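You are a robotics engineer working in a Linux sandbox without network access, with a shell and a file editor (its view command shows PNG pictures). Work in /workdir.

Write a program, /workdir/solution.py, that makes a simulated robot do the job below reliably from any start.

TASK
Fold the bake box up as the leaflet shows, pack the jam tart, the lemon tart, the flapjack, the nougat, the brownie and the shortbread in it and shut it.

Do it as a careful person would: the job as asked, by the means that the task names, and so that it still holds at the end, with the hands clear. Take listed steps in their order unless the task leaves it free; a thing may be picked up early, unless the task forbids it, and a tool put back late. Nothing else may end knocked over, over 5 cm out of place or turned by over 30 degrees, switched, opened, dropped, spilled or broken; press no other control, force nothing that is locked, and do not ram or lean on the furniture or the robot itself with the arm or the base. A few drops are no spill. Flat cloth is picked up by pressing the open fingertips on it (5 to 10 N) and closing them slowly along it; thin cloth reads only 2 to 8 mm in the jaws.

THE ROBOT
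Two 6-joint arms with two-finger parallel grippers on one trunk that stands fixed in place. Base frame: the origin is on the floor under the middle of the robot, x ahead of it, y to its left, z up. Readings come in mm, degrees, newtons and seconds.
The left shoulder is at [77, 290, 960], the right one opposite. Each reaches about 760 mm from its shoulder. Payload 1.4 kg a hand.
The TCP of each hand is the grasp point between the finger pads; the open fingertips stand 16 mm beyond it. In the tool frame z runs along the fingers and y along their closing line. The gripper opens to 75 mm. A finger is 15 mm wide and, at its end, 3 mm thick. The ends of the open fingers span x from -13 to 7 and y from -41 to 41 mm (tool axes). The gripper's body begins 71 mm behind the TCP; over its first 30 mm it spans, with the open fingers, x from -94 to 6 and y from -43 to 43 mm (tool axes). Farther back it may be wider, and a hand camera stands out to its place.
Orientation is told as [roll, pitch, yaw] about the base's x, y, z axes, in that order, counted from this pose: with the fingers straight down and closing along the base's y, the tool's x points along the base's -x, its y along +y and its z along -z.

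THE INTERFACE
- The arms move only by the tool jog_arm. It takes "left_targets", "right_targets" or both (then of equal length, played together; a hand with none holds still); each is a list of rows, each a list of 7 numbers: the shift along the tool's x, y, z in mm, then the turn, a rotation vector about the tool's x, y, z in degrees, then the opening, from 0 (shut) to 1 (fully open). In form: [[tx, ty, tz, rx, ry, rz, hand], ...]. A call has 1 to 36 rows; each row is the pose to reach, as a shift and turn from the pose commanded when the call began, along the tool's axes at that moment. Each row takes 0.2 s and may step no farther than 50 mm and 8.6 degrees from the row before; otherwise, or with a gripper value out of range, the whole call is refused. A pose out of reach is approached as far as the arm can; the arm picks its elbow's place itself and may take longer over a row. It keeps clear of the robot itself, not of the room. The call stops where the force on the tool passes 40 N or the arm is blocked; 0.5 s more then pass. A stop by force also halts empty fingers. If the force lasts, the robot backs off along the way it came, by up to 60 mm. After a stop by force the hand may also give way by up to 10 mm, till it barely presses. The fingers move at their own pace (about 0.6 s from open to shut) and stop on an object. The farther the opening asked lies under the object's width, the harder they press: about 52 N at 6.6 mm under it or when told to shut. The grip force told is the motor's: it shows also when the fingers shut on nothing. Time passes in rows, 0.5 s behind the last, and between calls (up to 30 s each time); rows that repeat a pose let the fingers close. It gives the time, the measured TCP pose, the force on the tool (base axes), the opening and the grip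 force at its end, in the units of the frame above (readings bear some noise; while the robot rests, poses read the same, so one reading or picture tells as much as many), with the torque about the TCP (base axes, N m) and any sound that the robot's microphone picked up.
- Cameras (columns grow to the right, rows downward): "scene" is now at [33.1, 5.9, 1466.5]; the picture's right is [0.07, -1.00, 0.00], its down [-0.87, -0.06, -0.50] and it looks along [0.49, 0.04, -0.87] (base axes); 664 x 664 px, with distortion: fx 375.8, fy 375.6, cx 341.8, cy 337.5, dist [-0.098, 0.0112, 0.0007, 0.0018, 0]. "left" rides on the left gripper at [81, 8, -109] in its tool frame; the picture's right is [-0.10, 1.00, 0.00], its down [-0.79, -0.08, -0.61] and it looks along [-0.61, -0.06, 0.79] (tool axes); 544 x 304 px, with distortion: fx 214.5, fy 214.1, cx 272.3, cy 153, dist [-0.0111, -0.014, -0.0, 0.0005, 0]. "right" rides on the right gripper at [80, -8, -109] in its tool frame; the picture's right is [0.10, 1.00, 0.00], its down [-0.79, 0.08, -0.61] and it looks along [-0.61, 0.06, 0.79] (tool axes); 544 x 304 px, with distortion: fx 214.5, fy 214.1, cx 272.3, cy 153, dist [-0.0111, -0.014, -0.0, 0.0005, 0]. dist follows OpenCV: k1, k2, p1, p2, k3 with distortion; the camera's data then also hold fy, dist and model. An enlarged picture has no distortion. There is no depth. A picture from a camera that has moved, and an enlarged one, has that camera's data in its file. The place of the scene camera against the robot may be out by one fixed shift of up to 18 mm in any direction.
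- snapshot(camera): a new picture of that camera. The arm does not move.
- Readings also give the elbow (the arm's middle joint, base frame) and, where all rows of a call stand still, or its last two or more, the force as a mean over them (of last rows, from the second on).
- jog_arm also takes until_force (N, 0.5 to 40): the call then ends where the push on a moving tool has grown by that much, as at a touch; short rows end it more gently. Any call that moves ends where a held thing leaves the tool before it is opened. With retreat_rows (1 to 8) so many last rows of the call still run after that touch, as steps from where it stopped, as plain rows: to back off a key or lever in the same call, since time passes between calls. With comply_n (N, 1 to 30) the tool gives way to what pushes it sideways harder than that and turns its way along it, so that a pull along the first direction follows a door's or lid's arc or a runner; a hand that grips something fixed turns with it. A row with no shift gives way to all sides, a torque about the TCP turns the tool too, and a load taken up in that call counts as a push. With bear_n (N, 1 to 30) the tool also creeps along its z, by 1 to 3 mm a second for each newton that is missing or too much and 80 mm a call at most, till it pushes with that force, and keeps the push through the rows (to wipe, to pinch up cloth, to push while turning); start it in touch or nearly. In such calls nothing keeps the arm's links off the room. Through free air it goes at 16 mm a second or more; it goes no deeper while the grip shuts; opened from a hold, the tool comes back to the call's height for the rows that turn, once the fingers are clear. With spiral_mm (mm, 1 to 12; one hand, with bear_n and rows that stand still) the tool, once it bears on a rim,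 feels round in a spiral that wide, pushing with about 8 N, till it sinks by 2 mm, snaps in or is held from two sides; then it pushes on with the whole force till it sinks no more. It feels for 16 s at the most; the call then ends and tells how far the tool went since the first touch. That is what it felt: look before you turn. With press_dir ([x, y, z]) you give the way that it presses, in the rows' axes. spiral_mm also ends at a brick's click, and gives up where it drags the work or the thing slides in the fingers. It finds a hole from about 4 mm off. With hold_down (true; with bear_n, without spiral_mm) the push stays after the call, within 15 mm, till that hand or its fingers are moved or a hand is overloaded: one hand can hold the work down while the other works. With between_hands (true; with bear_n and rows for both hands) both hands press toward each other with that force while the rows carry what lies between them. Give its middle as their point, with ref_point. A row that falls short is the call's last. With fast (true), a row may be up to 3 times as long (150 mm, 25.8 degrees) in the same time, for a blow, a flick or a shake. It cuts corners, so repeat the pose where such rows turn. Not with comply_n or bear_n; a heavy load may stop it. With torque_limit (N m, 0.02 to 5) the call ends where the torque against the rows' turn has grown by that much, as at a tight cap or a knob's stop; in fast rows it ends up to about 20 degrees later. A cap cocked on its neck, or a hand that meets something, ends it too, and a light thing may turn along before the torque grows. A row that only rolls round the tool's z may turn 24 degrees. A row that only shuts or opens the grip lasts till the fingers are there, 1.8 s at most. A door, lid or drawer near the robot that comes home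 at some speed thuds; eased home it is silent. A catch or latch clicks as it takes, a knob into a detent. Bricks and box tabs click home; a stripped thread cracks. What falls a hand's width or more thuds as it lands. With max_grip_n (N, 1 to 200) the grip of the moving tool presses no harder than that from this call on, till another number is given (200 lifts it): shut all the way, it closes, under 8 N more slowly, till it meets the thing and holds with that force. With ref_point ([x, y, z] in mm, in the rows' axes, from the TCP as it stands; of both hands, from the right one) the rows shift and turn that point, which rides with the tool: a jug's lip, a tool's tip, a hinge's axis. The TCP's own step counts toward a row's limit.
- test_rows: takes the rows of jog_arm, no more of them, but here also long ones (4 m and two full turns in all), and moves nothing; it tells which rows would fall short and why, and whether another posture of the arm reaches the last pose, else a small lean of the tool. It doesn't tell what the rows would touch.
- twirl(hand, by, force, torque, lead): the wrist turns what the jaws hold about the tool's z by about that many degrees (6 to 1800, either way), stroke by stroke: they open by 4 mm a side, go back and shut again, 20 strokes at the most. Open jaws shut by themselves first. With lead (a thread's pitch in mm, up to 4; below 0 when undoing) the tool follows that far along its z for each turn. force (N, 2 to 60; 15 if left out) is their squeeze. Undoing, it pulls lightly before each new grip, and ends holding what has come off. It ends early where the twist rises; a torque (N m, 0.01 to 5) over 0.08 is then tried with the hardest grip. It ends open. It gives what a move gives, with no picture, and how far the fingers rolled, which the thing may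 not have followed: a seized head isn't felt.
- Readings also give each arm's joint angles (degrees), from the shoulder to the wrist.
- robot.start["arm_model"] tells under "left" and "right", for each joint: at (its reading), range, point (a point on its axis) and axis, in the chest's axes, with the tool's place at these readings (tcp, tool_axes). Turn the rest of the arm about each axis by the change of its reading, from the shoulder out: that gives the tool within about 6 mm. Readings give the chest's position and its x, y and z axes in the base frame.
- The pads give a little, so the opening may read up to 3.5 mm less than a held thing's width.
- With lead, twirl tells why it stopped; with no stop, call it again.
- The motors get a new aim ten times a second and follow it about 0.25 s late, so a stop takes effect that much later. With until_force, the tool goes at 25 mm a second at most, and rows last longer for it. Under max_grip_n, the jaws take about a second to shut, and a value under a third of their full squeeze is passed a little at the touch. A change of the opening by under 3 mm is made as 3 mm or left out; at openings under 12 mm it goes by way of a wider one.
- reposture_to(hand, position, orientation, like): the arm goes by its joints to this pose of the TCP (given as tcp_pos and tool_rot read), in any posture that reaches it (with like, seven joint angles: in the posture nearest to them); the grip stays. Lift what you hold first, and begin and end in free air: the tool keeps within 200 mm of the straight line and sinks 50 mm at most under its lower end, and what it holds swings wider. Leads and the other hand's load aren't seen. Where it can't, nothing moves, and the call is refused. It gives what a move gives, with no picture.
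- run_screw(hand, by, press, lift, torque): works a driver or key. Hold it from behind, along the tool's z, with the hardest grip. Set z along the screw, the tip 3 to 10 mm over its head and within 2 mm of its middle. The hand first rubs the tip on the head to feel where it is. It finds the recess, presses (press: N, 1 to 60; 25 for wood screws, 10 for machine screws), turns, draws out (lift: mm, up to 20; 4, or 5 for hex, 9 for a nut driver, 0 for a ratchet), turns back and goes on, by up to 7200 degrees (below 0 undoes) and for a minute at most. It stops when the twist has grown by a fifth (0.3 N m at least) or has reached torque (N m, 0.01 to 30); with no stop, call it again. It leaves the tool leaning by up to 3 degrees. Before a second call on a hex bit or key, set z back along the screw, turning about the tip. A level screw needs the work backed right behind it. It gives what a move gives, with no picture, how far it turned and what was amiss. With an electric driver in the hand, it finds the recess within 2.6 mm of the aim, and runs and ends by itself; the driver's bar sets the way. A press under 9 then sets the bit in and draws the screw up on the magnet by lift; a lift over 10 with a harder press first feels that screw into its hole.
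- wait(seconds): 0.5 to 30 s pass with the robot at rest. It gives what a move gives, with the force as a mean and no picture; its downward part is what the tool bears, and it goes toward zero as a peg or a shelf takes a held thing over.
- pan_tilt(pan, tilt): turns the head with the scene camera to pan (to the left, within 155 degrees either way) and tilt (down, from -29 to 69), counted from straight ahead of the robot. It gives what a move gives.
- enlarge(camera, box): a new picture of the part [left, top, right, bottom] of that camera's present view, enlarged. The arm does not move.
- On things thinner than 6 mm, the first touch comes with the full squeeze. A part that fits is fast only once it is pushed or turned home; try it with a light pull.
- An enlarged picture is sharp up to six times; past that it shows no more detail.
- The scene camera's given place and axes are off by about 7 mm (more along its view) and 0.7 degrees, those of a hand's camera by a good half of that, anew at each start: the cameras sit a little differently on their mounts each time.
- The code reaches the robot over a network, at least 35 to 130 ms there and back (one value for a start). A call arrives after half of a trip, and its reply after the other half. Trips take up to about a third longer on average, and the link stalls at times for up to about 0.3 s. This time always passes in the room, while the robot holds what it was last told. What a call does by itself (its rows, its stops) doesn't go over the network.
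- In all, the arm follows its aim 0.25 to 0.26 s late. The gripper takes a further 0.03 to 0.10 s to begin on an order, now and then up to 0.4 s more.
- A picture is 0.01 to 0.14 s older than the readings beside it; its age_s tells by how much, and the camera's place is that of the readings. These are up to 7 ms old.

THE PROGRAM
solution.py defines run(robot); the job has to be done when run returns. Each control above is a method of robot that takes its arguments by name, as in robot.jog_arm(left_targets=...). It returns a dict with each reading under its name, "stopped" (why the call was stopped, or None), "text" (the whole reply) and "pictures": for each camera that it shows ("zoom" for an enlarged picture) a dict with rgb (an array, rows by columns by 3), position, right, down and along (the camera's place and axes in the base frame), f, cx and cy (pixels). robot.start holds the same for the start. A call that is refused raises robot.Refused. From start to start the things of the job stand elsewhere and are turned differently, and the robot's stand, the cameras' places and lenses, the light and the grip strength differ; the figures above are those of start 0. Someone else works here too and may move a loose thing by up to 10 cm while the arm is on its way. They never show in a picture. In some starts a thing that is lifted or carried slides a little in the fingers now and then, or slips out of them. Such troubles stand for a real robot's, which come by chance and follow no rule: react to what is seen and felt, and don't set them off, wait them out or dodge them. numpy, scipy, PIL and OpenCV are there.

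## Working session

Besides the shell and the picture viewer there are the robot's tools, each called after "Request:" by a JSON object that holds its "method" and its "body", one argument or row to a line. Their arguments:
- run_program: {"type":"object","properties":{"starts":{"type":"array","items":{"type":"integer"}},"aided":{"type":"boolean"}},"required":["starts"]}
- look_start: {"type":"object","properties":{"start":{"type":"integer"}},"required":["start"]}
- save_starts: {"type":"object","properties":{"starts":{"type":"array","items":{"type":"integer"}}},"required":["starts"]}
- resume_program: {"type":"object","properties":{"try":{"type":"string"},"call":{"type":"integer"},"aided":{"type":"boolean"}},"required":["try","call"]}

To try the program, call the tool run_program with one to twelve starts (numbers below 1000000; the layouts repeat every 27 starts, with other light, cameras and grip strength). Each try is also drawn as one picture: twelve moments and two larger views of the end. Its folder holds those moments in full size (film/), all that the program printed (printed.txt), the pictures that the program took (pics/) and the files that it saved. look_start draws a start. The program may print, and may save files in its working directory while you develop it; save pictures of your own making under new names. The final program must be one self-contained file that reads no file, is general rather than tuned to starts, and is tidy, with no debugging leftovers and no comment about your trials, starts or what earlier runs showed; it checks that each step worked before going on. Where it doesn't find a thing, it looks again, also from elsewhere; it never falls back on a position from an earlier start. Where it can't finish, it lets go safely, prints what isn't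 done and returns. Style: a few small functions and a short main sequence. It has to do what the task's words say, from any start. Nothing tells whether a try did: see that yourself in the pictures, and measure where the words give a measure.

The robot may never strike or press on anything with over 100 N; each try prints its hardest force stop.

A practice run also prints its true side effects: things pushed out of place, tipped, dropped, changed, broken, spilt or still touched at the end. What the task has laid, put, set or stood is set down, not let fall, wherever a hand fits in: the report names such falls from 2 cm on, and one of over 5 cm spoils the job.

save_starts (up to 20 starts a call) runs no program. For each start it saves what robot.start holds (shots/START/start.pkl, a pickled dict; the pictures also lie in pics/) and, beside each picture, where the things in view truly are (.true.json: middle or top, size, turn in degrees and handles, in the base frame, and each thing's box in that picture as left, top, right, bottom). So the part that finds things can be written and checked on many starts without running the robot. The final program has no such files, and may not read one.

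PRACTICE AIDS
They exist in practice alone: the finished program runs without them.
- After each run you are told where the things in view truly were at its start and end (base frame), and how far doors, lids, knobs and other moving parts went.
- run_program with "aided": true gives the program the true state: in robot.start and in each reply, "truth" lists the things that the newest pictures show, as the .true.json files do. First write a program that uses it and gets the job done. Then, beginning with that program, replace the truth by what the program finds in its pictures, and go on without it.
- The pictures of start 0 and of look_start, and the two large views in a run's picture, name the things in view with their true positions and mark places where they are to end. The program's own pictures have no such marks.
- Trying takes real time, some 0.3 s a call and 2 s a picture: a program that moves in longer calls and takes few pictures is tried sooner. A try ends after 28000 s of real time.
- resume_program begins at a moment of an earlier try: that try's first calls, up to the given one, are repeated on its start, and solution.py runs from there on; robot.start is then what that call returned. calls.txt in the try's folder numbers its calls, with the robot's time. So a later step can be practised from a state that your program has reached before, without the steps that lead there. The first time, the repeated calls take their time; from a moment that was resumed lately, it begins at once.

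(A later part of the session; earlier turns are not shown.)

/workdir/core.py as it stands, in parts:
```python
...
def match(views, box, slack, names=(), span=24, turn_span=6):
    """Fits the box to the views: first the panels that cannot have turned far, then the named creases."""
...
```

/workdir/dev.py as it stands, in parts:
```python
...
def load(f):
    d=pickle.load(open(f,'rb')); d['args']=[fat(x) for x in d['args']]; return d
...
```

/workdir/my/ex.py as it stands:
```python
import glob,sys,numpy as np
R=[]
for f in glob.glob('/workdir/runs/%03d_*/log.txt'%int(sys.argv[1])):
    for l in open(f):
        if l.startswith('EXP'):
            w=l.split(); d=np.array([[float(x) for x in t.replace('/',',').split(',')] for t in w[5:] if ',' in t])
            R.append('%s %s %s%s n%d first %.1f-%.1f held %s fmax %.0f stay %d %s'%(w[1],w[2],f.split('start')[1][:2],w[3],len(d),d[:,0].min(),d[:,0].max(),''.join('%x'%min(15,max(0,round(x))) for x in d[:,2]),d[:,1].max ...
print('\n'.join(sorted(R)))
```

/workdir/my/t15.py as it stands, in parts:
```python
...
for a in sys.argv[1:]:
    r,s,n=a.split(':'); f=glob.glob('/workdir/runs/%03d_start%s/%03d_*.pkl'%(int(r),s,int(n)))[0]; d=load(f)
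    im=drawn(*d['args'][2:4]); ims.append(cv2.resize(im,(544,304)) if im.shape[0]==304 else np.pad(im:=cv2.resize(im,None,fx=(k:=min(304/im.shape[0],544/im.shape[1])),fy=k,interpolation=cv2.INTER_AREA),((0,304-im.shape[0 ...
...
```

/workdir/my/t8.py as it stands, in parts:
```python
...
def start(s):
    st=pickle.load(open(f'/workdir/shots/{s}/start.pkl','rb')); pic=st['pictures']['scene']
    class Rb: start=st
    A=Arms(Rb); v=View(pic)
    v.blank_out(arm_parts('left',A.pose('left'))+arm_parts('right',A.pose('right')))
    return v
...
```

```bash
cd /workdir && cat src/g_shut.py; cat dev.py; cat lg.sh; cat solution.py; cat mkfinal.py
```

```text
def lift_pose(box, wall, flap, sign, lean, along, gap=26):
    """The jaws astride the lid flap, with the back wall and the flap at these angles."""
    R, t = box.but({'back wall': wall, 'lid': 0, 'lid flap': flap}).frame('lid flap')
    return Pose(t + R @ [along, 281, 0], R @ turn(UP, lean) @ np.column_stack([sign * X, sign * UP, -Y]), gap)


def lift_work(box):
    def keys(box, *style):
        return [lift_pose(box, wall, 66, *style) for wall in (30, 0, 62)]
    return Work(box, keys, jaw_styles((-35, 0, 35)), family('lid'), pin_work(box, {(u, v): (5 - v) / 25 for v in (5, -20) for u in (0, -35, 35)}))


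def raise_back(job):
    """Takes the lid by its flap and lifts it, so that the back wall stays partly up."""
    hand, style = job.stage(lift_work(job.box), 'back wall')
    rest = job.box.angles['back wall']
    start = lift_pose(job.box, rest, max(job.box.angles['lid flap'], 58), *style)
    job.hover(hand, start.shifted(-45 * start.R[:, 2]))
    job.arms.move(hand, [start.shifted(-45 * start.R[:, 2]), start] + [start.shifted(0 * UP, 1)] * 5, 12, max_grip_n=15)
    note('  pinched', hand)
    job.arms.follow(hand, [lift_pose(job.box, wall, 66, *style, 1) for wall in np.linspace(rest, 62, 7)], 3)
    job.arms.wait(4)
    note('  lifted', hand)
    way = [lift_pose(job.box, wall, 60, *style, gap) for wall, gap in [(42, 1), (24, 1)] + [(24, 30)] * 3]
    job.arms.move(hand, way + [way[-1].shifted(-45 * way[-1].R[:, 2])], 14)
    job.suppose('back wall', 22)
    job.survey()
    job.expect('back wall', 12)


def lid_pose(jaws, lid, gap=72, force=0):
    """The inner finger holds the lid at this angle, and the outer one is behind the back wall."""
    along = np.interp(lid, [0, 55, 66, 90], [122, 60, 53, 48])
    tip = 50 * Y + along * polar(Y, X, lid)
    return jaws(*tip[:2], -30, gap, ((130 / along + force) * polar(X, Y, min(lid + 15, 80)))[:2])


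def swing_way(box, jaws):
    """The inner finger pushes the lid's end until the back wall stands. Then it wipes down the lid, so that the box does not tip."""
    way, lid = [], min(box.angles['lid'], 40)
    rest = min(box.angles['back wall'], 85 - lid)
    for wall, back, below in [(rest, 45, 28), *np.linspace((rest, 10, 28), (85 - lid, 5, 22), 10)]:
        tip = 47.2 * polar(-X, Y, wall) + 143.3 * polar(-X, Y, wall + lid) - [back, below, 0]
        way.append(jaws(tip[0], max(tip[1], 12), -30, np.clip(2 * tip[1] - 20, 6, 72)))
    return way + [lid_pose(jaws, lid) for lid in np.linspace(5, 55, 11)]


def shut_work(box):
    def rear_keys(box, *style):
        jaws = Jaws(box, 'back wall', *style)
        return swing_way(box, jaws)[::5] + [lid_pose(jaws, 90)]

    def front_keys(box, *style):
        jaws = Jaws(box, 'front wall', *style)
        return [jaws(-6, 36, -30, 72), jaws(14, 56, -22, 72), jaws(25, 95, -22, 72)]
    return Work(box, rear_keys, jaw_styles((-20, 0, 20)), PANELS, Work(box, front_keys, jaw_styles((-20, 0, 20)), PANELS))


def shut(job):
    """One hand swings the lid over and holds it; the other props the box, then bends the lid flap in and presses the lid home."""
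    arms = job.arms
    rear, style, front_style = job.plan(shut_work(job.box), 'back wall', 'lid')
    front = other(rear)
    ahead = Jaws(job.box, 'front wall', *front_style)
    job.hover(front, ahead(-80, 16, -30, 72, finger=1))
    behind = Jaws(job.box, 'back wall', *style)
    arms.follow(front, [ahead(-80, 16, -30, 72, finger=1), ahead(-68, 10, -30, 72, finger=1)], 2)
    arms.move(front, [ahead(-68, 0, -30, 72, (0, force), finger=1) for force in (0, 12)], 10)
    arms.travel(rear, swing_way(job.box, behind)[0], job.box.height() + 70)
    arms.move(rear, swing_way(job.box, behind), 10)
    zoom(job, 'swung')
    arms.move(front, [ahead(-68, 0, -30, 72, finger=1), ahead(-30, 50, -26, 72), ahead(-30, 57, -22, 72)], 10)
    lag = arms.follow(rear, [lid_pose(behind, lid, gap) for lid, gap in ((58, 72), (62, 72), (65, 64), (65, 58))], 4)
    zoom(job, 'held')
    arms.follow(front, [ahead(inward, 57, -22, 72, (force, 0)) for inward, force in ((-15, 0), (-5, 1), (5, 2), (12, 3), (12, 3))], 4)
    zoom(job, 'tucked')
    lag = arms.follow(rear, [lid_pose(behind, lid, 58, 2) for lid in (69, 73, 77, 81, 83, 83)], 12, lag)
    zoom(job, 'lowered')
    arms.move(front, [ahead(-15, 60, -22, 72), ahead(-15, 100, -22, 72), ahead(22, 100, -22, 72)], 12)
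    zoom(job, 'out')
    arms.move(front, [ahead(22, 50, -22, 72, (0, force)) for force in (3, 3, 8, 8, 16, 16, 16)], 8)
    arms.wait(20)
    arms.move(rear, [lid_pose(behind, 90, 72).shifted(height * UP) for height in (10, 50)], 10)
    arms.move(front, [ahead(22, 50, -22, 72), ahead(22, 100, -22, 72)], 8)
    job.box = job.box.but({name: 90 for name in family('back wall') + EARS})
    job.survey()
    zoom(job, 'end')
    job.expect('lid', 175 - job.box.angles['back wall'])
import os; os.environ['OMP_NUM_THREADS']=os.environ['OPENBLAS_NUM_THREADS']='1'
import core
from core import *
import pickle,glob,time,traceback
cv2.setNumThreads(1)
np.set_printoptions(precision=1, suppress=True, linewidth=200)
def truth(r): return {t['name']: t for t in r.get('truth', [])}
def tangles(r): return {n[9:]: t['now'] for n, t in truth(r).items() if 'now' in t}
SHORT={n:''.join(w[0] for w in n.split()).upper() for n in PANELS}; SHORT['lid']='LID'
class D: job=None; last={}; place=None; n=0; angles={}; true=None; food={}; log=None; calls=0; help=False; off=None; trace=None; step=0
def out(*a): print(*a,file=D.log,flush=True)
def note(tag,h=None):
    A=D.job.arms; an=D.angles
    ch=' '.join('%s %.0f'%(SHORT[n],a) for n,a in an.items() if abs(a-D.last.get(n,0))>1.5)
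    D.last.update({n:a for n,a in an.items() if abs(a-D.last.get(n,0))>1.5})
    pl=''
    if D.true is not None and (D.place is None or np.abs(D.true-D.place).max()>2.5): D.place=D.true; pl=str(D.true.round().astype(int))
    out('%3.0f #%d'%(A.reply['time_s'],D.calls)+(time.strftime(' %H:%M') if tag[:2] in('==','EN') else ''),tag,'|',ch,pl,'' if h is None else 'g %.1f f %.0f'%(A.gap(h),A.reply[h+'_finger_force']))
    if tag.startswith('==') and D.job.box: save_state(tag)
def save_state(tag):
    j=D.job; c=j.cameras
    if not os.path.exists('fixed.state'): pickle.dump(dict(zero=j.arms.zero,mounts=c.mounts,trims=c.trims,parked={k:slim(v) for k,v in c.parked.items()},table=j.table),open('fixed.state','wb'))
    pickle.dump(dict(tag=tag,time=j.arms.reply['time_s'],clicks=j.arms.clicks,off=D.off,job={k:v for k,v in vars(j).items() if k not in('robot','arms','cameras','table')}),open('%04d_%.1f.state'%(D.calls,j.arms.reply['time_s']),'wb'))
def slim(x):
    if isinstance(x,list): return [slim(y) for y in x]
    if not isinstance(x,View): return x
    return dict(picture=dict(x.picture),eye=x.eye,axes=x.axes,mask=np.packbits(np.isnan(x.white)),tool=(x.in_tool.eye,x.in_tool.axes) if hasattr(x,'in_tool') else None)
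def fat(x):
    if isinstance(x,list): return [fat(y) for y in x]
    if isinstance(x,Box): return Box(x.place,x.angles)
    if not (isinstance(x,dict) and 'picture' in x): return x
    v=View(x['picture']); v.eye,v.axes=x['eye'],x['axes']; v.white[np.unpackbits(x['mask'])[:v.white.size].reshape(v.white.shape)>0]=np.nan
    if x['tool']: v.in_tool=copy.copy(v); v.in_tool.eye,v.in_tool.axes=x['tool']
    return v
def load(f):
    d=pickle.load(open(f,'rb')); d['args']=[fat(x) for x in d['args']]; return d
def keep(kind,*args):
    A=D.job.arms
    if kind=='check' and args[2]>.7: return
    pickle.dump(dict(args=[slim(x) for x in args],true=D.true,angles=dict(D.angles),food=dict(D.food),locked=list(D.job.locked),work=D.job.creases_at_work),open('%03d_%s.pkl'%(D.n,kind),'wb'))
    if kind in('align','survey'):
        views,_,seen,box,names=args; true=Box(box.place,D.angles); e=box.place-(0 if D.true is None else D.true[:3])
        if kind=='align' and D.true is not None: D.off=args[1].place-D.true[:3]
        bad=[n for n in PANELS if D.angles and abs(box.bend(n)-true.bend(n))>7 and n not in D.job.locked]
        note('  %s%d %.2f %s %s'%(kind[0],D.n,agreement(seen,box),(e-(0 if D.off is None else D.off)).round().astype(int),' '.join('%s%s=%.0f'%('!'*(n in bad),SHORT[n],box.angles[n]) for n in PANELS if n in names or n in bad)))
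    if kind=='check': note('  check%d %.2f'%(D.n,args[2]))
    if kind=='food':
        note('  food%d '%D.n+' '.join('%s%s'%(n[:2],np.r_[s[:2]-D.food[n][:2]-(0 if D.off is None else D.off[:2]),0 if 'tart' in n else (s[3]-D.food[n][3]+90)%180-90].round().astype(int) if n in D.food else s.astype(int)) for n,s in args[1].items() if n not in D.job.packed))
    D.n+=1
core.note=note; core.keep=keep
plain_survey=Job.survey
def survey(self):
    if not (D.help and D.angles): return plain_survey(self)
    try: plain_survey(self)
    except Trouble as t:
        if 'seen' not in str(t): raise
    true=Box(D.true[:3]+D.off,D.angles)
    bad=[n for n in PANELS if abs(self.box.angles[n]-true.angles[n])>7 and n not in self.locked]
    self.box=self.box.but({n:true.angles[n] for n in bad},true.place if np.abs((self.box.place-true.place+180)%360-180).max()>8 else None)
Job.survey=survey
def hear(r,name='',kw={}):
    D.angles.update(tangles(r)); t=truth(r); b=t.get('bake box')
    if b: D.true=np.array([*b['centre'][:2],b['yaw'],b['tilt']])
    D.food.update({n:np.array([*x['centre'],x['yaw']]) for n,x in t.items() if n in FOOD})
    pickle.dump((D.calls,name,{k:v for k,v in r.items() if k.split('_')[0] in('left','right','time','stopped')},tangles(r),D.true,{n:D.food[n] for n in t if n in FOOD}),D.trace); D.trace.flush()
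    for l in r.get('text','').split('\n'):
        if any(w in l for w in ('sound','hear','click','thud')): out('   ',l[:150])
    return r
def listen(robot):
    for name in ('jog_arm','snapshot','wait','enlarge','reposture_to','pan_tilt'):
        def wrapped(f=getattr(robot,name),name=name,**kw):
            D.calls+=1; return hear(f(**kw),name,kw)
        setattr(robot,name,wrapped)
def begin(robot):
    D.log=open('log.txt','w'); D.trace=open('trace.bin','wb'); listen(robot); hear(robot.start); D.t0=robot.start.get('time_s')
    if 'left_tcp_pos' not in robot.start: robot.start=robot.wait(seconds=.5)
    job=D.job=Job(robot); core.zoom=zoom
    return job
def restore(job,f):
    s=pickle.load(open(f,'rb')); x=pickle.load(open(os.path.dirname(f)+'/fixed.state','rb')); c=job.cameras
    job.arms.zero,c.mounts,c.trims,c.parked,job.table=x['zero'],x['mounts'],x['trims'],{k:fat(v) for k,v in x['parked'].items()},x['table']
    vars(job).update(s['job']); job.box=fat(job.box); job.arms.clicks=s['clicks']; D.off=s['off']; job.arms.lose_track(); out('restored',f,s['tag'])
def zoom(job,tag='',cameras=('scene',)):
    for c in cameras: job.cameras.enlarged(c,np.vstack([job.box.at(u,v,h) for u in(-130,130) for v in(-140,140) for h in(0,150)]))
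    note('  '+tag)
def guarded(f,*a):
    try: f(*a)
    except Exception: out(traceback.format_exc()); print('CRASH',traceback.format_exc().split(chr(10))[-2])
    note('END cpu %.0f %s'%(time.process_time(),{SHORT[n]:round(a) for n,a in D.angles.items()}))
def run(robot,help=False,steps=None):
    job=begin(robot); core.Job=lambda r:job; D.help=help
    if steps: core.steps=steps
    guarded(core.run,robot)
def resume(robot,runs,first=None,help=True,steps=None):
    """finds the saved state with this time and pose and goes on from its step"""
    job=begin(robot); core.Job=lambda r:job; D.help=help
    fs=[f for r in runs for f in glob.glob('/workdir/runs/%03d_*/*_*.state'%r) if abs(float(f.split('_')[-1][:-6])-D.t0)<25]
    def far(f):
        s=pickle.load(open(f,'rb')); return abs(s['time']-D.t0)+(0 if D.true is None else np.abs(s['job']['box'].place-s['off']-D.true[:3]).sum())
    f=min(fs,key=far); restore(job,f); tag=first or pickle.load(open(f,'rb'))['tag']; out(time.ctime()); plain=core.steps
    core.steps=steps or (lambda job: itertools.dropwhile(lambda s: not tag.startswith('== %s %s'%(s[0].__name__,str(tuple(s[1:2]))[:-2])),plain(job)))
    guarded(core.run,robot); out(time.ctime())
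def stop(job): pass
#!/bin/bash
# lg.sh run start from-pattern count
awk -v p="$3" '$0~p{f=1} f' runs/$(printf %03d $1)_start$2/log.txt | sed -e 's/array//; s/np.float64//g; s/[()'"'"',]//g; s/  */ /g; s/ | *$//; s/\[ /[/g' | cut -c1-${5:-130} | head -${4:-60}
import sys; sys.path.insert(0,'/workdir')
import dev, core, os, re
from core import *
def entry(r,name):
    t=dev.truth(r).get(name,{}); return {k:v for k,v in t.items() if k not in('centre','yaw','tilt','box','name','boxes')}
def grips(job,name,k):
    arms=job.arms; job.find_food(name)
    hand=max((best_pick(job,h,name)[0],h) for h in HANDS)[1]
    above = pick_pose(name, job.food[name], *best_pick(job, hand, name)[1]).shifted(50 * UP, 75)
    arms.travel(hand, above)
    sight = job.look_at_food(hand, name)
    style = best_pick(job, hand, name, 15, above.R)[1]
    pose = pick_pose(name, job.food[name], *style)
    lag = arms.follow(hand, [pose.shifted(35 * UP), pose.shifted(22 * UP)], 3)
    arms.follow(hand, [pose.shifted(-11 * UP)], 3, lag)
    higher = np.clip(arms.pose(hand).p[2] - pose.p[2] + 5, -6, 14)
    pose = pose.shifted(higher * sight / max(sight[2], 0.35) - 1.5 * UP); size=pose.gap-PLAY
    def P(z,g):
        p=pose.shifted(z*UP,g); p.extra=lag; return p
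    def gf(): return '%.1f/%.0f'%(size-arms.gap(hand),arms.reply[hand+'_finger_force'])
    arms.move(hand,[P(0,size+20)]); row=[]; e0=entry(arms.reply,name)
    start=size+(4 if k==2 else 1)
    arms.move(hand,[P(0,start+7)]*2+[P(0,start)],max_grip_n=200)
    for rep in range(30):
        if k==2: g=size-2.6; arms.move(hand,[P(0,g)])
        else:
            arms.move(hand,[P(0,0)]*2,max_grip_n=3-k); g=arms.gap(hand)-.4
        a=gf()
        if g<size-14: row.append('GONE'); break
        arms.move(hand,[P(0,g),P(12,g)],max_grip_n=200); z=dev.truth(arms.reply).get(name,{}).get('foot_top_z',[999])[0]; c=gf()
        arms.move(hand,[P(0,g)]*2+[P(0,start+7)]*2+[P(0,start)])
        row.append('%s,%s,%d'%(a,c,z-744))
    dev.out('EXP',k,name[:2],hand[0],size,' '.join(row))
    arms.move(hand,[P(0,size+20)]*2+[P(60,size+20)])
def steps(job):
    s=[83,90,94,95,96,44,77,86].index(int(re.findall(r'start(\d+)',os.getcwd()+' start83')[0])) if 'start' in os.getcwd() else int(abs(job.robot.start['left_tcp_pos'][0])*10)
    yield get_ready,
    for i,n in enumerate(FOOD): yield grips,n,(i+s)%3
def run(robot): dev.run(robot,False,steps)
import re
L=[l for l in open('/workdir/core.py').read().split('\n') if not re.match(r'\s*(note|keep|zoom)\(',l)]
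open('/workdir/final.py','w').write('\n'.join(L))
```

```bash
cd /workdir && cat my/ed.py; cp -r src my/src_v10; python3 my/ex.py 74 2>/dev/null | cut -c1-150 | head -60
```

```text
import os; os.chdir('/workdir')
def sub(f,a,b,n=1):
    s=open(f).read()
    if a not in s: print('!!MISSING',f,a[:70]); return
    open(f,'w').write(s.replace(a,b) if n==0 else s.replace(a,b,n))
def between(f,a,b,new):
    s=open(f).read()
    if a not in s or (b and b not in s[s.index(a):]): print('!!MISSING',f,a[:50],b); open('my/lost.txt','a').write(new); return
    i=s.index(a); j=s.index(b,i) if b else len(s); open(f,'w').write(s[:i]+new+s[j:])
A,B,C,CF,CV,D,E,F,G,H=['src/%s.py'%n for n in 'a_arm b_box c_see c_seefood c_view d_plan e_fold f_pack g_shut h_job'.split()]
```

```bash
cd /workdir && ./lg.sh 73 96 "== shut" 60 160
```

```text
1646 #722 23:24 == shut
1646 #722 plan -1 -> 25 [0. 0. 30.] left right side 1 0
1661 #726 slid | [379 88 -3 0] g 2.4 f 17
1670 #732 s67 0.80 [0 1 -1]
1670 #732 plan 25 left 1 0 0 -1 0 0
1695 #741 swung | BW 90 LID 55 
1702 #747 held | LID 66 
1707 #753 tucked | LID 62 LF 89 
1712 #760 lowered | LBE 96 LID 64 LF 83 
1715 #762 out | LBE 92 LID 88 LF -15 [382 80 -3 0] 
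1757 #772 s68 0.69 [0 1 0] BW=51 LID=54 !LF=14 | WT 82 IW 97 LBE 88 BW 51 LID 57 LF -22 RBE 89 [382 74 -2 0] 
1757 #773 end
1757 #773 TROUBLE the lid does not stay folded
1765 #779 s69 0.70 [-2 1 0] BW=55 !LID=46 !LF=5
1765 #779 23:27 == shut
1765 #779 plan 25 left 1 0 0 -1 0 0
1790 #787 swung | LID 64 [382 71 -2 0] 
1797 #793 held | LLW 83 LID 61 [383 52 -3 0] 
1802 #799 tucked
1807 #806 lowered | LLW 85 LID 58 
1810 #808 out | LLW 90 BW 76 RLW 91 
1852 #818 s70 0.71 [1 0 0] BW=54 LID=59 !LF=-0 | LS 92 RS 92 LLW 88 BW 53 
1852 #819 end
1852 #819 TROUBLE the lid does not stay folded
1860 #825 s71 0.71 [-1 6 -1] !BW=72 !LID=33 !LF=-0 !RLW=99
1860 #825 23:30 == shut
1860 #825 plan 25 left 1 0 0 -1 0 0
1876 #831 STOP left hand out of reach approached as far as the arm can: row 7 row 7: joint 4 at its end | [384 55 -3 0] g 71.8 f 0
1876 #831 TROUBLE the left arm was stopped: its way is out of reach
1888 #837 23:30 END cpu 143 {FW: 90 WT: 82 IW: 97 LFE: 90 RFE: 90 LS: 92 RS: 92 LBE: 89 LLW: 88 BW: 52 LID: 58 LF: -22 RLW: 91 RBE: 89}
```

```bash
cd /workdir && ls runs/073_start96/ | head -5; ls runs/073_start96/pics | tail -62 | head -30; cat mont.py; for s in 49 52 83 90 94 44 77; do ./lg.sh 73 $s "== shut" 14 130 | grep -E "plan|swung|held|tucked|lowered|out"; echo; done
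```

```text
000_align.pkl
001_align.pkl
002_align.pkl
003_food.pkl
0048_92.0.state
787_zoom.json
787_zoom.png
793_zoom.json
793_zoom.png
794_zoom.json
794_zoom.png
795_zoom.json
795_zoom.png
797_zoom.json
797_zoom.png
804_zoom.json
804_zoom.png
810_zoom.json
810_zoom.png
816_zoom.json
816_zoom.png
823_zoom.json
823_zoom.png
825_zoom.json
825_zoom.png
834_zoom.json
834_zoom.png
835_zoom.json
835_zoom.png
836_zoom.json
836_zoom.png
837_zoom.json
837_zoom.png
841_zoom.json
841_zoom.png
#!/usr/bin/env python3
"""mont.py RUN [patterns...] [-w width] [-c cols]  -> my/v.jpg"""
import sys, glob, cv2, numpy as np, os
a=sys.argv[1:]; w=500; c=3
if '-w' in a: i=a.index('-w'); w=int(a[i+1]); del a[i:i+2]
if '-c' in a: i=a.index('-c'); c=int(a[i+1]); del a[i:i+2]
runs=sorted(glob.glob('/workdir/runs/*'),key=lambda r:int(os.path.basename(r).split('_')[0]))
fs=[]
for tok in a[0].split(','):
    run=runs[int(tok)] if tok.startswith('-') else [r for r in runs if int(os.path.basename(r).split('_')[0])==int(tok)][0]
    for p in (a[1:] or ['pics/*zoom.png']):
        sl=None
        if '@' in p: p,sl=p.split('@')
        g=sorted(glob.glob(run+'/'+p))
        fs+=eval('g[%s]'%sl) if sl else g
ims=[]
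for f in fs:
    im=cv2.imread(f); im=cv2.resize(im,(w,int(im.shape[0]*w/im.shape[1])),interpolation=cv2.INTER_AREA)
    cv2.putText(im,(f.split('/')[3][:3]+' ' if ',' in a[0] else '')+os.path.basename(f)[:-4],(3,14),0,.5,(0,255,0),1); ims.append(im)
rows=[]
for i in range(0,len(ims),c):
    r=ims[i:i+c]; h=max(x.shape[0] for x in r)
    r=[np.pad(x,((0,h-x.shape[0]),(0,0),(0,0))) for x in r]
    r=np.hstack(r); rows.append(np.pad(r,((0,0),(0,w*min(c,len(ims))-r.shape[1]),(0,0))))
cv2.imwrite('/workdir/my/v.jpg',np.vstack(rows),[cv2.IMWRITE_JPEG_QUALITY,90]); print(run,len(ims))
1940 #855 plan 18 left 1 -10 20 -1 0 -20
1966 #864 swung | BW 90 LBE 90 LID 56 
1973 #870 held | LID 67 
1978 #876 tucked | LID 64 LF 95 
1984 #883 lowered | LID 76 LF 113 [326 146 -8 0] 
1987 #885 out | BW 88 LID 95 LF 85 

1876 #825 plan -29 -> 20 [60. 0. 30.] left left side -1 0
1899 #835 plan 20 left 1 -10 -20 -1 10 20
1926 #844 swung | BW 90 LID 54 [461 189 10 0] 
1934 #850 held | LID 64 
1939 #856 tucked | LID 61 LF 97 
1944 #863 lowered | LID 76 LF 112 [469 181 8 0] 
1947 #865 out | LID 94 

1853 #843 plan 19 left 1 -10 -20 -1 0 -20
1878 #852 swung | BW 90 LID 56 
1885 #858 held | LID 67 
1890 #864 tucked | LF 93 LID 62 
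1894 #871 lowered | LF 105 LID 81 [377 80 -15 0] 
1898 #873 out | BW 88 LF 84 LID 95 

1778 #816 plan 17 left 1 -20 0 -1 0 0
1803 #825 swung | BW 90 LID 60 [386 138 -13 0] 
1810 #831 held | LID 68 [389 136 -13 0] 
1815 #837 tucked | LID 64 LF 89 
1821 #844 lowered | LID 78 LF 113 [396 124 -14 0] 
1824 #846 out | BW 88 LID 95 LF 84 

1917 #824 plan -34 -> 25 [0. 20. 40.] left right side 1 0
1944 #834 plan 24 left 1 0 -20 -1 0 0
1969 #843 swung | LID 55 BW 90 
1976 #849 held | LID 66 
1981 #855 tucked | LID 62 LF 90 
1986 #862 lowered | LID 83 LF 102 [368 109 0 0] 
1990 #864 out | LID 95 BW 88 LF 85 

1684 #760 plan 21 left 1 -10 0 -1 0 -20
1709 #769 swung | BW 90 LBE 90 LID 58 [338 130 -10 0] 
1715 #775 held | LID 68 
1720 #781 tucked | LID 65 LF 89 
1725 #788 lowered | LID 78 LF 112 [343 119 -9 0] 
1728 #790 out | RBE 89 BW 87 LID 93 LF 86 

2146 #955 plan 21 left 1 -10 0 -1 0 0
2170 #964 swung | LBE 90 BW 90 LID 53 [391 6 -10 0] 
2177 #970 held | LID 67 
2181 #976 tucked | LF 98 LID 62 
2186 #983 lowered | LF 118 LID 66 [397 -7 -11 0] 
2189 #985 out | BW 88 LF 85 LID 95 RBE 92 
```

```bash
cd /workdir && ls runs/073_start96/pics/*.png | tail -42 | head -24 | xargs -n1 basename | tr '\n' ' '; cat > my/mt.py <<'E'
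import sys,cv2,numpy as np,glob
# mt.py run_start w cols n1 n2 ...  (picture numbers, or negative indices)
d=glob.glob('/workdir/runs/%03d_start%s'%(int(sys.argv[1].split(':')[0]),sys.argv[1].split(':')[1]))[0]; w=int(sys.argv[2]); c=int(sys.argv[3])
al=sorted(glob.glob(d+'/pics/*.png'),key=lambda f:int(f.split('/')[-1].split('_')[0])); ims=[]
for t in sys.argv[4:]:
    f=al[int(t)] if t[0]=='-' else glob.glob(d+'/pics/%03d_*.png'%int(t))[0] if t.isdigit() else glob.glob(d+'/'+t)[0]
    im=cv2.imread(f); im=cv2.resize(im,(w,int(im.shape[0]*w/im.shape[1])),interpolation=cv2.INTER_AREA); cv2.putText(im,f.split('/')[-1][:-4],(3,14),0,.5,(0,255,0),1); ims.append(im)
rows=[]
for i in range(0,len(ims),c):
    r=ims[i:i+c]; h=max(x.shape[0] for x in r); r=np.hstack([np.pad(x,((0,h-x.shape[0]),(0,0),(0,0))) for x in r]); rows.append(np.pad(r,((0,0),(0,w*min(c,len(ims))-r.shape[1]),(0,0))))
cv2.imwrite('/workdir/my/v.jpg',np.vstack(rows),[cv2.IMWRITE_JPEG_QUALITY,90])
E
sed -n 738,776p runs/073_start96/calls.txt | cut -c1-60 | grep -v jog_arm
```

```text
731_right.png 740_zoom.png 746_zoom.png 747_zoom.png 750_right.png 759_zoom.png 765_zoom.png 766_zoom.png 769_right.png 779_zoom.png 785_zoom.png 787_zoom.png 793_zoom.png 794_zoom.png 795_zoom.png 797_zoom.png 804_zoom.png 810_zoom.png 816_zoom.png 823_zoom.png 825_zoom.png 834_zoom.png 835_zoom.png 836_zoom.png 741 1695.0 s enlarge
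747 1701.9 s enlarge
753 1706.9 s enlarge
760 1711.8 s enlarge
762 1715.1 s enlarge
764 1740.7 s wait
769 1756.6 s wait
770 1756.7 s enlarge
771 1756.8 s enlarge
772 1757.0 s enlarge
773 1761.6 s enlarge
776 1765.1 s wait
```

```bash
cd /workdir && cat runs/073_start96/pics/779_zoom.json | head -c 600; ls runs/073_start96/pics/*.png | tail -42 | xargs -n1 basename | sed 's/_zoom.png//' | tr '\n' ' '; awk '$1>=722 && ($4=="enlarge"||$4=="snapshot"){printf "%s ",$1}' runs/073_start96/calls.txt
```

```text
{"position": [30.3, 7.9, 1464.3], "right": [0.1039, -0.9946, 0.0], "down": [-0.8777, -0.0917, -0.4704], "along": [0.4678, 0.0489, -0.8825], "f": 1283.6, "cx": 513.4, "cy": 414.7, "age_s": 0.111}731_right.png 740 746 747 750_right.png 759 765 766 769_right.png 779 785 787 793 794 795 797 804 810 816 823 825 834 835 836 837 841 842 843 845 851 857 863 870 872 881 882 883 884 888 889 890 892 722 724 730 731 732 734 741 747 753 760 762 770 771 772 773 777 778 779 781 787 793 799 806 808 816 817 818 819 823 824 825 827 
```

```bash
cd /workdir && python3 my/mt.py 73:96 520 3 804 810 816 823 825 837
```

```text
(no output)
```

View /workdir/my/v.jpg

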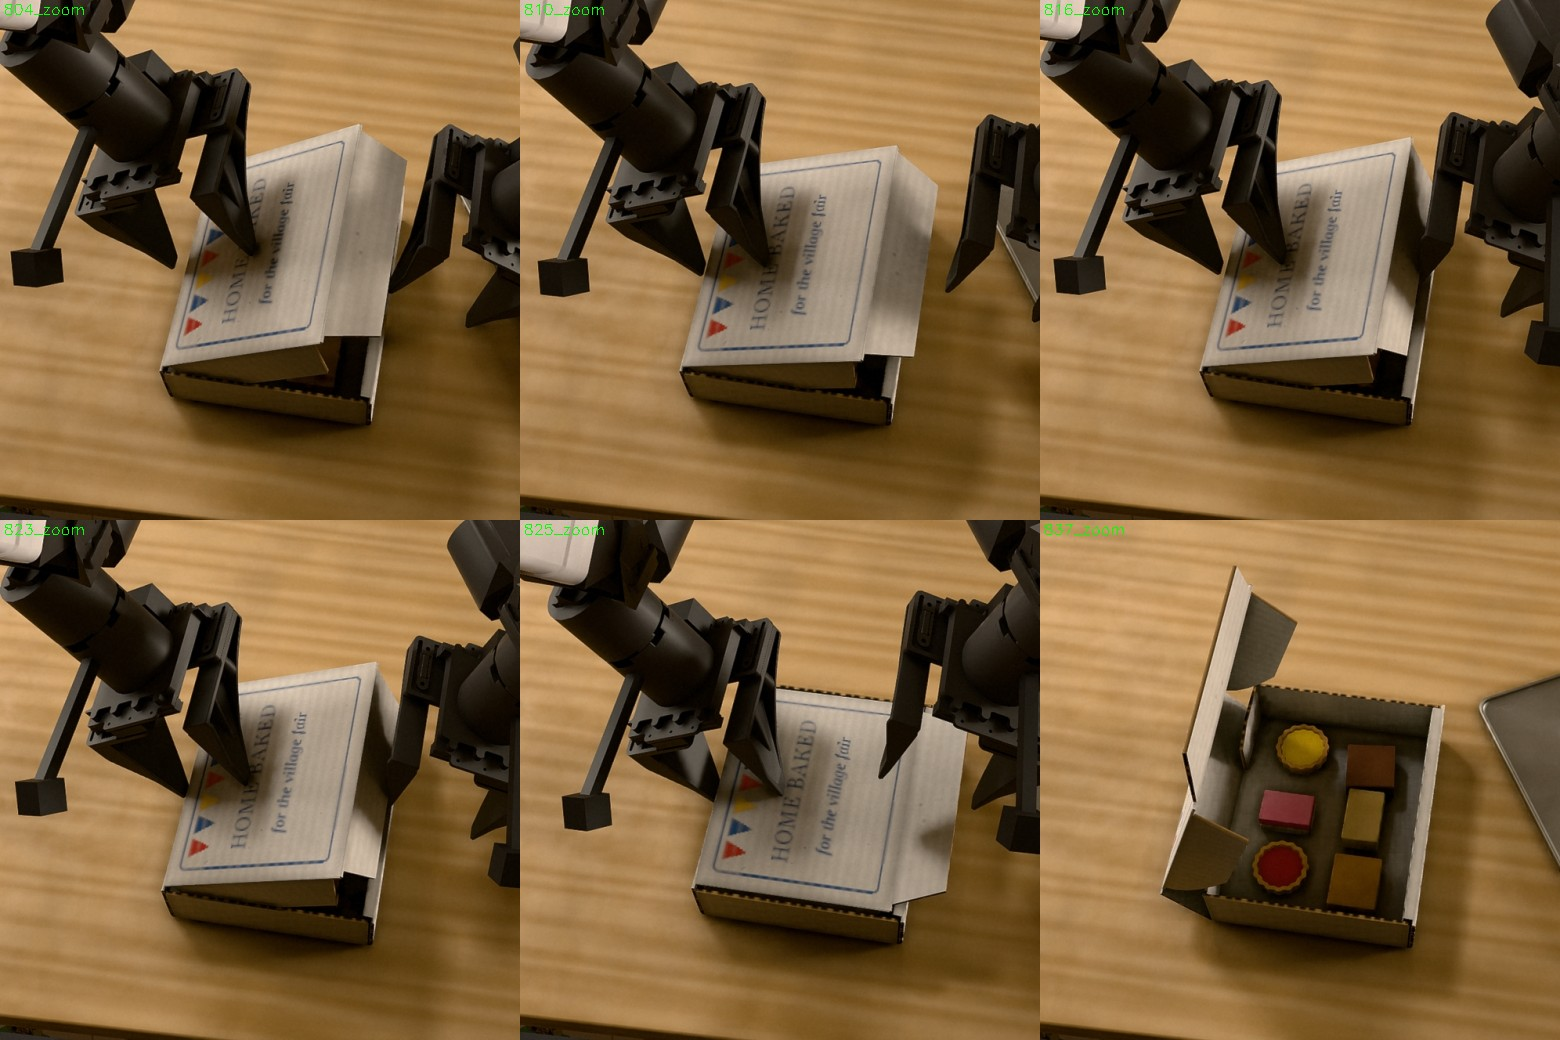

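```bash
cd /workdir/my && python3 - <<'E'
import pickle
def trace(f):
    f=open(f,'rb')
    while True:
        try: yield pickle.load(f)
        except EOFError: return
for n,name,r,*_ in trace('../runs/073_start96/trace.bin'):
    if n in (739,740,785,786,830,831,832): print(n,name,r.get('left_joint angles'),r.get('left_tcp_pos'),r.get('left_tool_rot'))
E
cd ..; python3 -c "
import pickle;s=pickle.load(open('shots/0/start.pkl','rb'));print([(j['range']) for j in s['arm_model']['left']['joints']] if 'joints' in s['arm_model']['left'] else s['arm_model']['left'])"; ./lg.sh 73 57 "== fold_flap .'wall top" 75 120
```

```text
739 jog_arm [-9.1, 27.0, 0.0, 96.9, 60.0, 61.4, -11.2] [385.5, 279.2, 887.6] [-28.9, -1.5, -0.7]
740 jog_arm [10.4, 30.5, 0.0, 109.2, 33.5, 59.8, 11.1] [378.5, 149.0, 822.5] [-30.9, -1.2, -0.8]
785 jog_arm [-9.4, 27.9, 0.0, 97.5, 59.0, 60.9, -11.4] [385.4, 279.8, 880.4] [-29.3, -1.2, -0.6]
786 jog_arm [9.2, 25.8, 0.0, 106.9, 40.0, 53.2, 12.8] [377.2, 140.1, 870.2] [-37.4, 0.5, 1.1]
830 jog_arm [-56.9, -2.3, 0.0, 100.2, 74.4, 59.2, -70.6] [252.8, 505.8, 1011.2] [-2.9, -31.5, -15.0]
831 jog_arm [-30.3, 12.8, 0.0, 76.8, 87.6, 60.0, -38.1] [349.1, 399.4, 1046.2] [-22.8, -20.3, -4.5]
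832 jog_arm [-30.3, 12.8, 0.0, 77.9, 87.1, 60.0, -38.1] [347.9, 399.1, 1041.7] [-23.1, -19.8, -4.3]
{'at': [31.08, 15.92, 0.0, 92.34, 71.43, 89.52, 31.03], 'range': [[-148.0, 173.0], [-88.0, 118.0], [0.0, 0.0], [2.0, 175.0], [-88.0, 88.0], [2.0, 178.0], [-118.0, 118.0]], 'point': [[60.0, 300.0, -40.9], [77.1, 289.7, 0.0], [77.1, 289.7, 0.0], [139.1, 252.3, 253.9], [354.5, 122.5, 234.1], [388.7, 101.9, 160.3], [354.9, 121.9, 124.8]], 'axis': [[0.0, 0.0, -1.0], [0.5162, 0.8565, 0.0], [0.0, 0.0, 0.0], [0.5162, 0.8565, 0.0], [0.5162, 0.8565, 0.0], [0.8565, -0.5162, 0.0054], [-0.0003, 0.01, 1.0]], 'slides': [False, False, False, False, False, False, False], 'tcp': [310.9, 120.7, -6.2], 'tool_axes': [[-1.0, 0.0008, -0.0003], [0.0009, 1.0, -0.01], [0.0003, -0.01, -1.0]]}
760 #315 23:06 == fold_flap wall top 38
760 #315 plan 24 left 1 0 -16 None
776 #320 stroke 21.0/17.4 chord 68.6 | WT 22 IW 19 g 66.2 f 8
783 #326 s25 0.94 [0 0 0] WT=18 !IW=-7 | WT 6 IW 5 
783 #326 plan 24 left 1 0 -16 None
799 #331 stroke 22.2/18.4 chord 63.0 | WT 24 IW 45 g 56.8 f 6
806 #337 s26 0.93 [0 -1 0] WT=30 !IW=-6 | WT 8 IW 20 
806 #337 plan 24 left 1 0 -16 None
822 #342 stroke 23.8/22.0 chord 55.8 | WT 26 IW 72 [420 359 -160 0] g 46.4 f 0
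829 #348 s27 0.91 [0 -1 0] WT=45 !IW=-4 | WT 9 IW 37 
829 #348 23:08 == raise_front
829 #348 plan -95 -> 10 [-20. -80. 180.] left right side -1 -15
851 #352 slid | RS 90 [401 278 20 1] g 2.8 f 10
861 #358 s28 0.92 [1 -1 0] !IW=-2
861 #358 plan 11 right -1 24 50 0 -5 240 30
882 #364 pinched | IW 35 g 2.2 f 32
896 #376 carried | FW 78 WT 6 IW 6 [396 274 17 0] g 2.4 f 32
913 #384 s29 0.91 [1 0 0] FW=37 !WT=32 | FW 42 
913 #384 23:10 == square_side left side
913 #384 plan 25 left left side -1 0 None
925 #387 squared | WT 8 IW 20 LFE 89 LS 92 [399 275 17 0] g 2.8 f 19
932 #393 s30 0.91 [0 -1 0] !IW=3 LS=92
932 #393 23:10 == square_side right side
932 #393 plan 25 left right side 1 0 None
942 #396 squared | RS 92 [396 274 17 0] g 2.8 f 16
949 #402 s31 0.90 [1 -1 0] !IW=5 RS=91
949 #402 23:10 == lock_front
949 #402 plan -31 -> 11 [-60. -60. -30.] left right side 1 0
966 #406 slid | RS 89 [338 214 -13 0] g 2.8 f 12
974 #412 s32 0.91 [1 -1 0] !IW=7
974 #412 plan 10 right 1 0 0 -40 160 330 0
1020 #444 rolled | FW 90 WT 35 IW 129 g 32.2 f 1
1025 #445 squeezed 14.4 | WT 59 IW 120 BW -8 LID 9 g 8.4 f 42
1028 #446 dragged 2.8 | BW -0 LID 0 g 11.2 f 19
1032 #447 squeezed 15.7 | BW -9 LID 10 g 8.4 f 51
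1035 #448 dragged 2.6 | BW -0 LID 0 [337 211 -13 0] g 11.2 f 15
1038 #449 squeezed 16.4 | BW -9 LID 10 g 8.4 f 52
1042 #450 dragged 3.0 | BW -0 LID 0 g 11.6 f 16
1045 #451 loose | RFE 89 FW 76 WT 36 IW 88 BW -2 LID 11 [337 212 -13 10] g 30.8 f 1
1059 #458 s33 0.83 [1 0 0] !FW=46 !WT=17 !IW=99 !BW=0 | BW -7 LID 6 [337 211 -13 2] 
1059 #458 plan 25 left 270 0 None
1070 #463 press 2 [-1.3 -0.3 1.1] | FW 48 
1072 #464 press 9 [-2.1 -0.4 0.9]
1073 #465 press 16 [-2.3 0.5 0.4] | RFE 91 
1074 #466 press 23 [-3.2 1.5 -0.3] | RFE 94 LFE 91 
1076 #467 press 29 [-7. 3.5 -4.3] | RFE 97 WT 34 IW 90 LFE 94 
1081 #471 press 2 [-0.7 2.3 0.7] | RFE 91 FW 46 WT 36 IW 88 LFE 88 
1082 #472 press 9 [-1.2 2.1 0.2]
1084 #473 press 16 [-1.6 2.9 0.1]
1085 #474 press 23 [-2.9 3.3 -0.6] | RFE 93 
1087 #475 press 29 [-6.4 4.8 -4.2] | LFE 90 
1092 #479 press 2 [-0.7 2.2 0.9] | RFE 91 RS 91 FW 44 LFE 88 
1094 #480 press 9 [-1.7 1.8 0.7]
1095 #481 press 16 [-2.3 1.9 0.4]
1096 #482 press 23 [-4.7 3.3 -1.2]
1098 #483 press 29 [-6.4 4.3 -3.9] | RFE 93 
1100 #484 TROUBLE the tabs do not click home | RFE 91 WT 34 IW 75 
1108 #491 s34 0.90 [1 1 -1] !FW=38 WT=10 !IW=105 !LFE=102 !RFE=3
1108 #491 23:15 == lock_front
1108 #491 plan 13 -> 17 [20. -20. 20.] left right side 1 0
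1127 #495 slid | [361 192 6 2] g 2.6 f 15
1135 #501 s35 0.85 [1 0 -1] !IW=100 !BW=0 !LFE=97 !RFE=9 | RS 89 
1135 #501 plan 17 right -1 20 0 40 160 330 0
1172 #534 rolled | FW 91 WT 51 IW 123 LFE 90 g 32.6 f 1
1177 #535 squeezed 15.1 | WT 59 IW 120 LID 8 g 8.6 f 28
1180 #536 dragged 4.7 | BW -0 LID 0 g 12.0 f 16
1184 #537 squeezed 15.8 | BW -7 LID 8 g 8.4 f 52
1187 #538 dragged 4.5 | BW -0 LID 0 g 12.0 f 18
1190 #539 squeezed 15.4 | BW -8 LID 9 g 8.4 f 46
1194 #540 dragged 4.2 | BW -0 LID 0 g 12.0 f 18
1197 #541 loose | FW 74 WT 36 IW 84 BW -2 LID 9 [360 193 6 8] g 30.0 f 1
1209 #548 s36 0.88 [1 0 -1] !FW=46 WT=27 !LFE=107 !RFE=5 | RS 92 BW -7 LID 5 [360 192 6 2] 
1209 #548 plan 25 left 270 0 None
1220 #553 press 2 [-2.9 1.6 1.1] | RFE 89 FW 50 IW 87 LFE 88 
1222 #554 press 9 [-4.1 0.7 0.6]
```

```bash
cd /workdir/my && cat > wt.py <<'E'
import pickle,glob,sys,re
def trace(f):
    f=open(f,'rb')
    while True:
        try: yield pickle.load(f)
        except EOFError: return
for run in sys.argv[1:]:
  for d in sorted(glob.glob('../runs/%03d_*'%int(run))):
    L=[l for l in open(d+'/log.txt') if re.search(r'== raise_front|rolled|squeezed|dragged|loose|click|pressed',l)]
    an={};A={}
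    for n,name,r,a,*_ in trace(d+'/trace.bin'):
        an.update(a); A[n]=dict(an)
    o=[]
    for l in L[:9]:
        m=re.match(r'\s*\d+ #(\d+) (?:\S+ ==)?\s*(\w+) ?([\d.]*)',l)
        if not m: o.append('CLICK'); continue
        a=A[int(m[1])]; g=re.search(r'g ([\d.]+) f (\d+)',l)
        o.append('%s%s %d/%d/%d%s'%(m[2][:2],m[3][:2],a['front wall'],a['wall top'],a['inner wall'],' g'+g[1] if g and m[2][0] in 'sd' else ''))
    print(d.split('/')[-1][1:].replace('_start',':'),' | '.join(o))
E
python3 wt.py 71 73
```

```text
71:33 ra 0/45/5 | ro 87/98/26 | sq38 88/96/62 g10.9 | sq13 88/87/75 g18.5 | lo 52/56/41 | ro 88/86/74 | sq28 88/78/90 g12.9 | sq2. 89/72/108 g8.7 | lo 89/69/108
71:37 ra 0/35/7 | ro 90/96/7 | sq47 90/96/7 g1.3 | sq46 90/97/9 g1.5 | lo 62/63/8 | ro 87/74/83 | sq31 90/69/110 g8.8 | CLICK | sq3. 89/83/97 g8.5
71:38 ra 0/44/5 | ro 90/98/39 | sq34 89/97/59 g12.8 | sq6. 89/73/106 g8.8 | lo 89/79/99 | CLICK
71:53 ra 0/46/7 | ro 84/86/34 | sq41 88/97/61 g9.9 | sq14 88/87/75 g18.3 | lo 50/56/40 | ro 88/87/65 | sq34 88/86/76 g12.3 | sq2. 89/71/108 g8.6 | lo 89/69/108
71:81 ra 0/38/5 | ro 90/98/57 | sq28 89/91/67 g16.4 | ro 88/96/61 | sq25 88/93/52 g0.8 | sq3. 88/96/59 g1.8 | lo 51/57/35 | ro 88/94/61 | sq30 88/88/74 g14.2
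71:83 ra 0/41/5 | ro 88/97/58 | sq28 88/80/86 g13.0 | sq0. 90/70/109 g8.9 | lo 51/55/60 | TR 51/51/60 | ro 88/75/85 | sq29 90/69/104 g10.1 | sq0. 90/70/109 g8.6
71:85 ra 0/49/6 | ro 88/90/70 | sq28 88/84/80 g14.4 | sq3. 89/70/109 g8.6 | lo 89/69/108 | TR 89/70/105 | ro 90/70/86 | sq29 90/68/111 g8.6 | sq3. 89/75/105 g8.6
71:86 ra 0/36/7 | ro 90/97/8 | sq47 90/95/8 g1.2 | sq46 90/97/9 g2.6 | lo 59/62/8 | ro 88/80/86 | sq23 89/70/104 g11.1 | sq3. 89/71/108 g8.5 | lo 89/77/101
71:90 ra 0/6/42 | ro 90/19/133 | sq29 90/38/129 g11.1 | sq1. 90/40/127 g16.0 | lo 52/18/77 | ro 89/27/127 | sq29 90/45/127 g9.4 | sq1. 90/58/121 g8.8 | lo 88/35/117
71:94 ra 0/50/5 | ro 90/96/2 | sq47 90/95/2 g1.2 | sq46 90/96/2 g1.2 | lo 68/65/5 | ro 88/96/61 | sq26 88/85/79 g14.7 | ro 82/68/42 | sq46 82/67/43 g2.2
71:95 ra 0/50/6 | ro 81/76/46 | sq43 88/78/80 g9.6 | sq12 88/77/91 g15.3 | lo 51/53/49 | ro 88/84/76 | sq25 89/71/101 g11.1 | ro 88/72/87 | sq28 90/69/110 g8.7
71:96 ra 0/39/6 | ro 88/96/62 | sq21 88/81/85 g15.0 | ro 87/71/34 | sq46 87/70/35 g1.8 | sq44 87/70/36 g1.0 | lo 51/57/46 | ro 88/83/73 | sq28 89/78/88 g12.9
73:44 ra 0/51/4 | ro 88/96/51 | sq16 89/73/107 g8.8 | dr2. 90/75/104 g12.9 | sq17 89/75/104 g8.8 | dr3. 90/77/103 g12.9 | sq16 89/77/102 g8.8 | CLICK | dr3. 90/78/101 g12.9
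73:47 ra 0/42/7
73:49 ra 0/39/7 | ro 88/86/77 | sq14 89/71/108 g8.6 | dr1. 90/73/106 g11.6 | sq13 89/73/106 g8.6 | dr1. 90/74/105 g11.8 | sq14 89/74/105 g8.6 | dr1. 90/75/105 g11.4 | lo 89/75/103
73:52 ra 0/43/1 | ro 88/95/56 | sq13 89/75/104 g8.5 | dr1. 90/79/101 g9.9 | sq11 89/77/102 g8.5 | CLICK | dr1. 90/79/101 g10.2 | lo 89/79/99
73:57 ra 0/9/37 | ro 90/35/128 | sq14 90/59/120 g8.4 | dr2. 90/59/119 g11.2 | sq15 90/60/119 g8.4 | dr2. 90/59/119 g11.2 | sq16 90/60/119 g8.4 | dr3. 90/59/119 g11.6 | lo 75/36/87
73:59 ra 0/37/6 | ro 88/89/73 | sq17 89/73/107 g8.6 | dr4. 90/74/106 g13.3 | sq17 89/75/105 g8.6 | dr4. 90/74/105 g13.3 | sq17 89/75/105 g8.6 | dr4. 90/75/104 g13.3 | lo 89/75/103
73:77 ra 0/38/6 | ro 88/86/77 | sq16 89/70/109 g8.6 | dr2. 90/71/108 g12.2 | sq16 89/72/107 g8.6 | dr3. 90/72/107 g12.5 | sq16 89/73/106 g8.6 | dr2. 90/73/106 g12.5 | lo 89/73/105
73:83 ra 0/45/1 | ro 87/75/78 | sq14 90/69/110 g8.4 | dr2. 90/75/105 g10.6 | sq14 89/74/105 g8.4 | dr2. 90/76/103 g10.3 | sq14 89/74/105 g8.4 | dr2. 90/76/103 g10.3 | lo 89/76/102
73:90 ra 0/30/12 | ro 88/97/41 | sq16 89/72/107 g8.4 | dr1. 90/74/105 g12.6 | sq16 89/76/104 g8.6 | dr1. 90/77/103 g12.8 | sq16 89/78/102 g8.6 | dr1. 90/79/101 g12.8 | lo 89/79/99
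73:94 ra 0/41/9 | ro 88/97/41 | sq17 89/72/107 g8.7 | CLICK | dr3. 90/80/100 g13.0 | lo 89/80/98
73:95 ra 0/38/5 | ro 88/97/52 | sq12 89/72/107 g8.7 | dr 90/75/105 g9.9 | sq13 89/74/106 g8.4 | dr0. 90/76/103 g10.5 | sq14 89/75/104 g8.4 | dr0. 90/78/101 g10.5 | lo 89/79/99
73:96 ra 0/35/6 | ro 88/94/64 | sq16 89/73/106 g8.4 | dr1. 90/73/106 g12.2 | sq15 89/74/105 g8.8 | dr1. 90/77/103 g12.6 | sq15 89/77/103 g8.8 | CLICK | dr1. 90/78/101 g12.2
```

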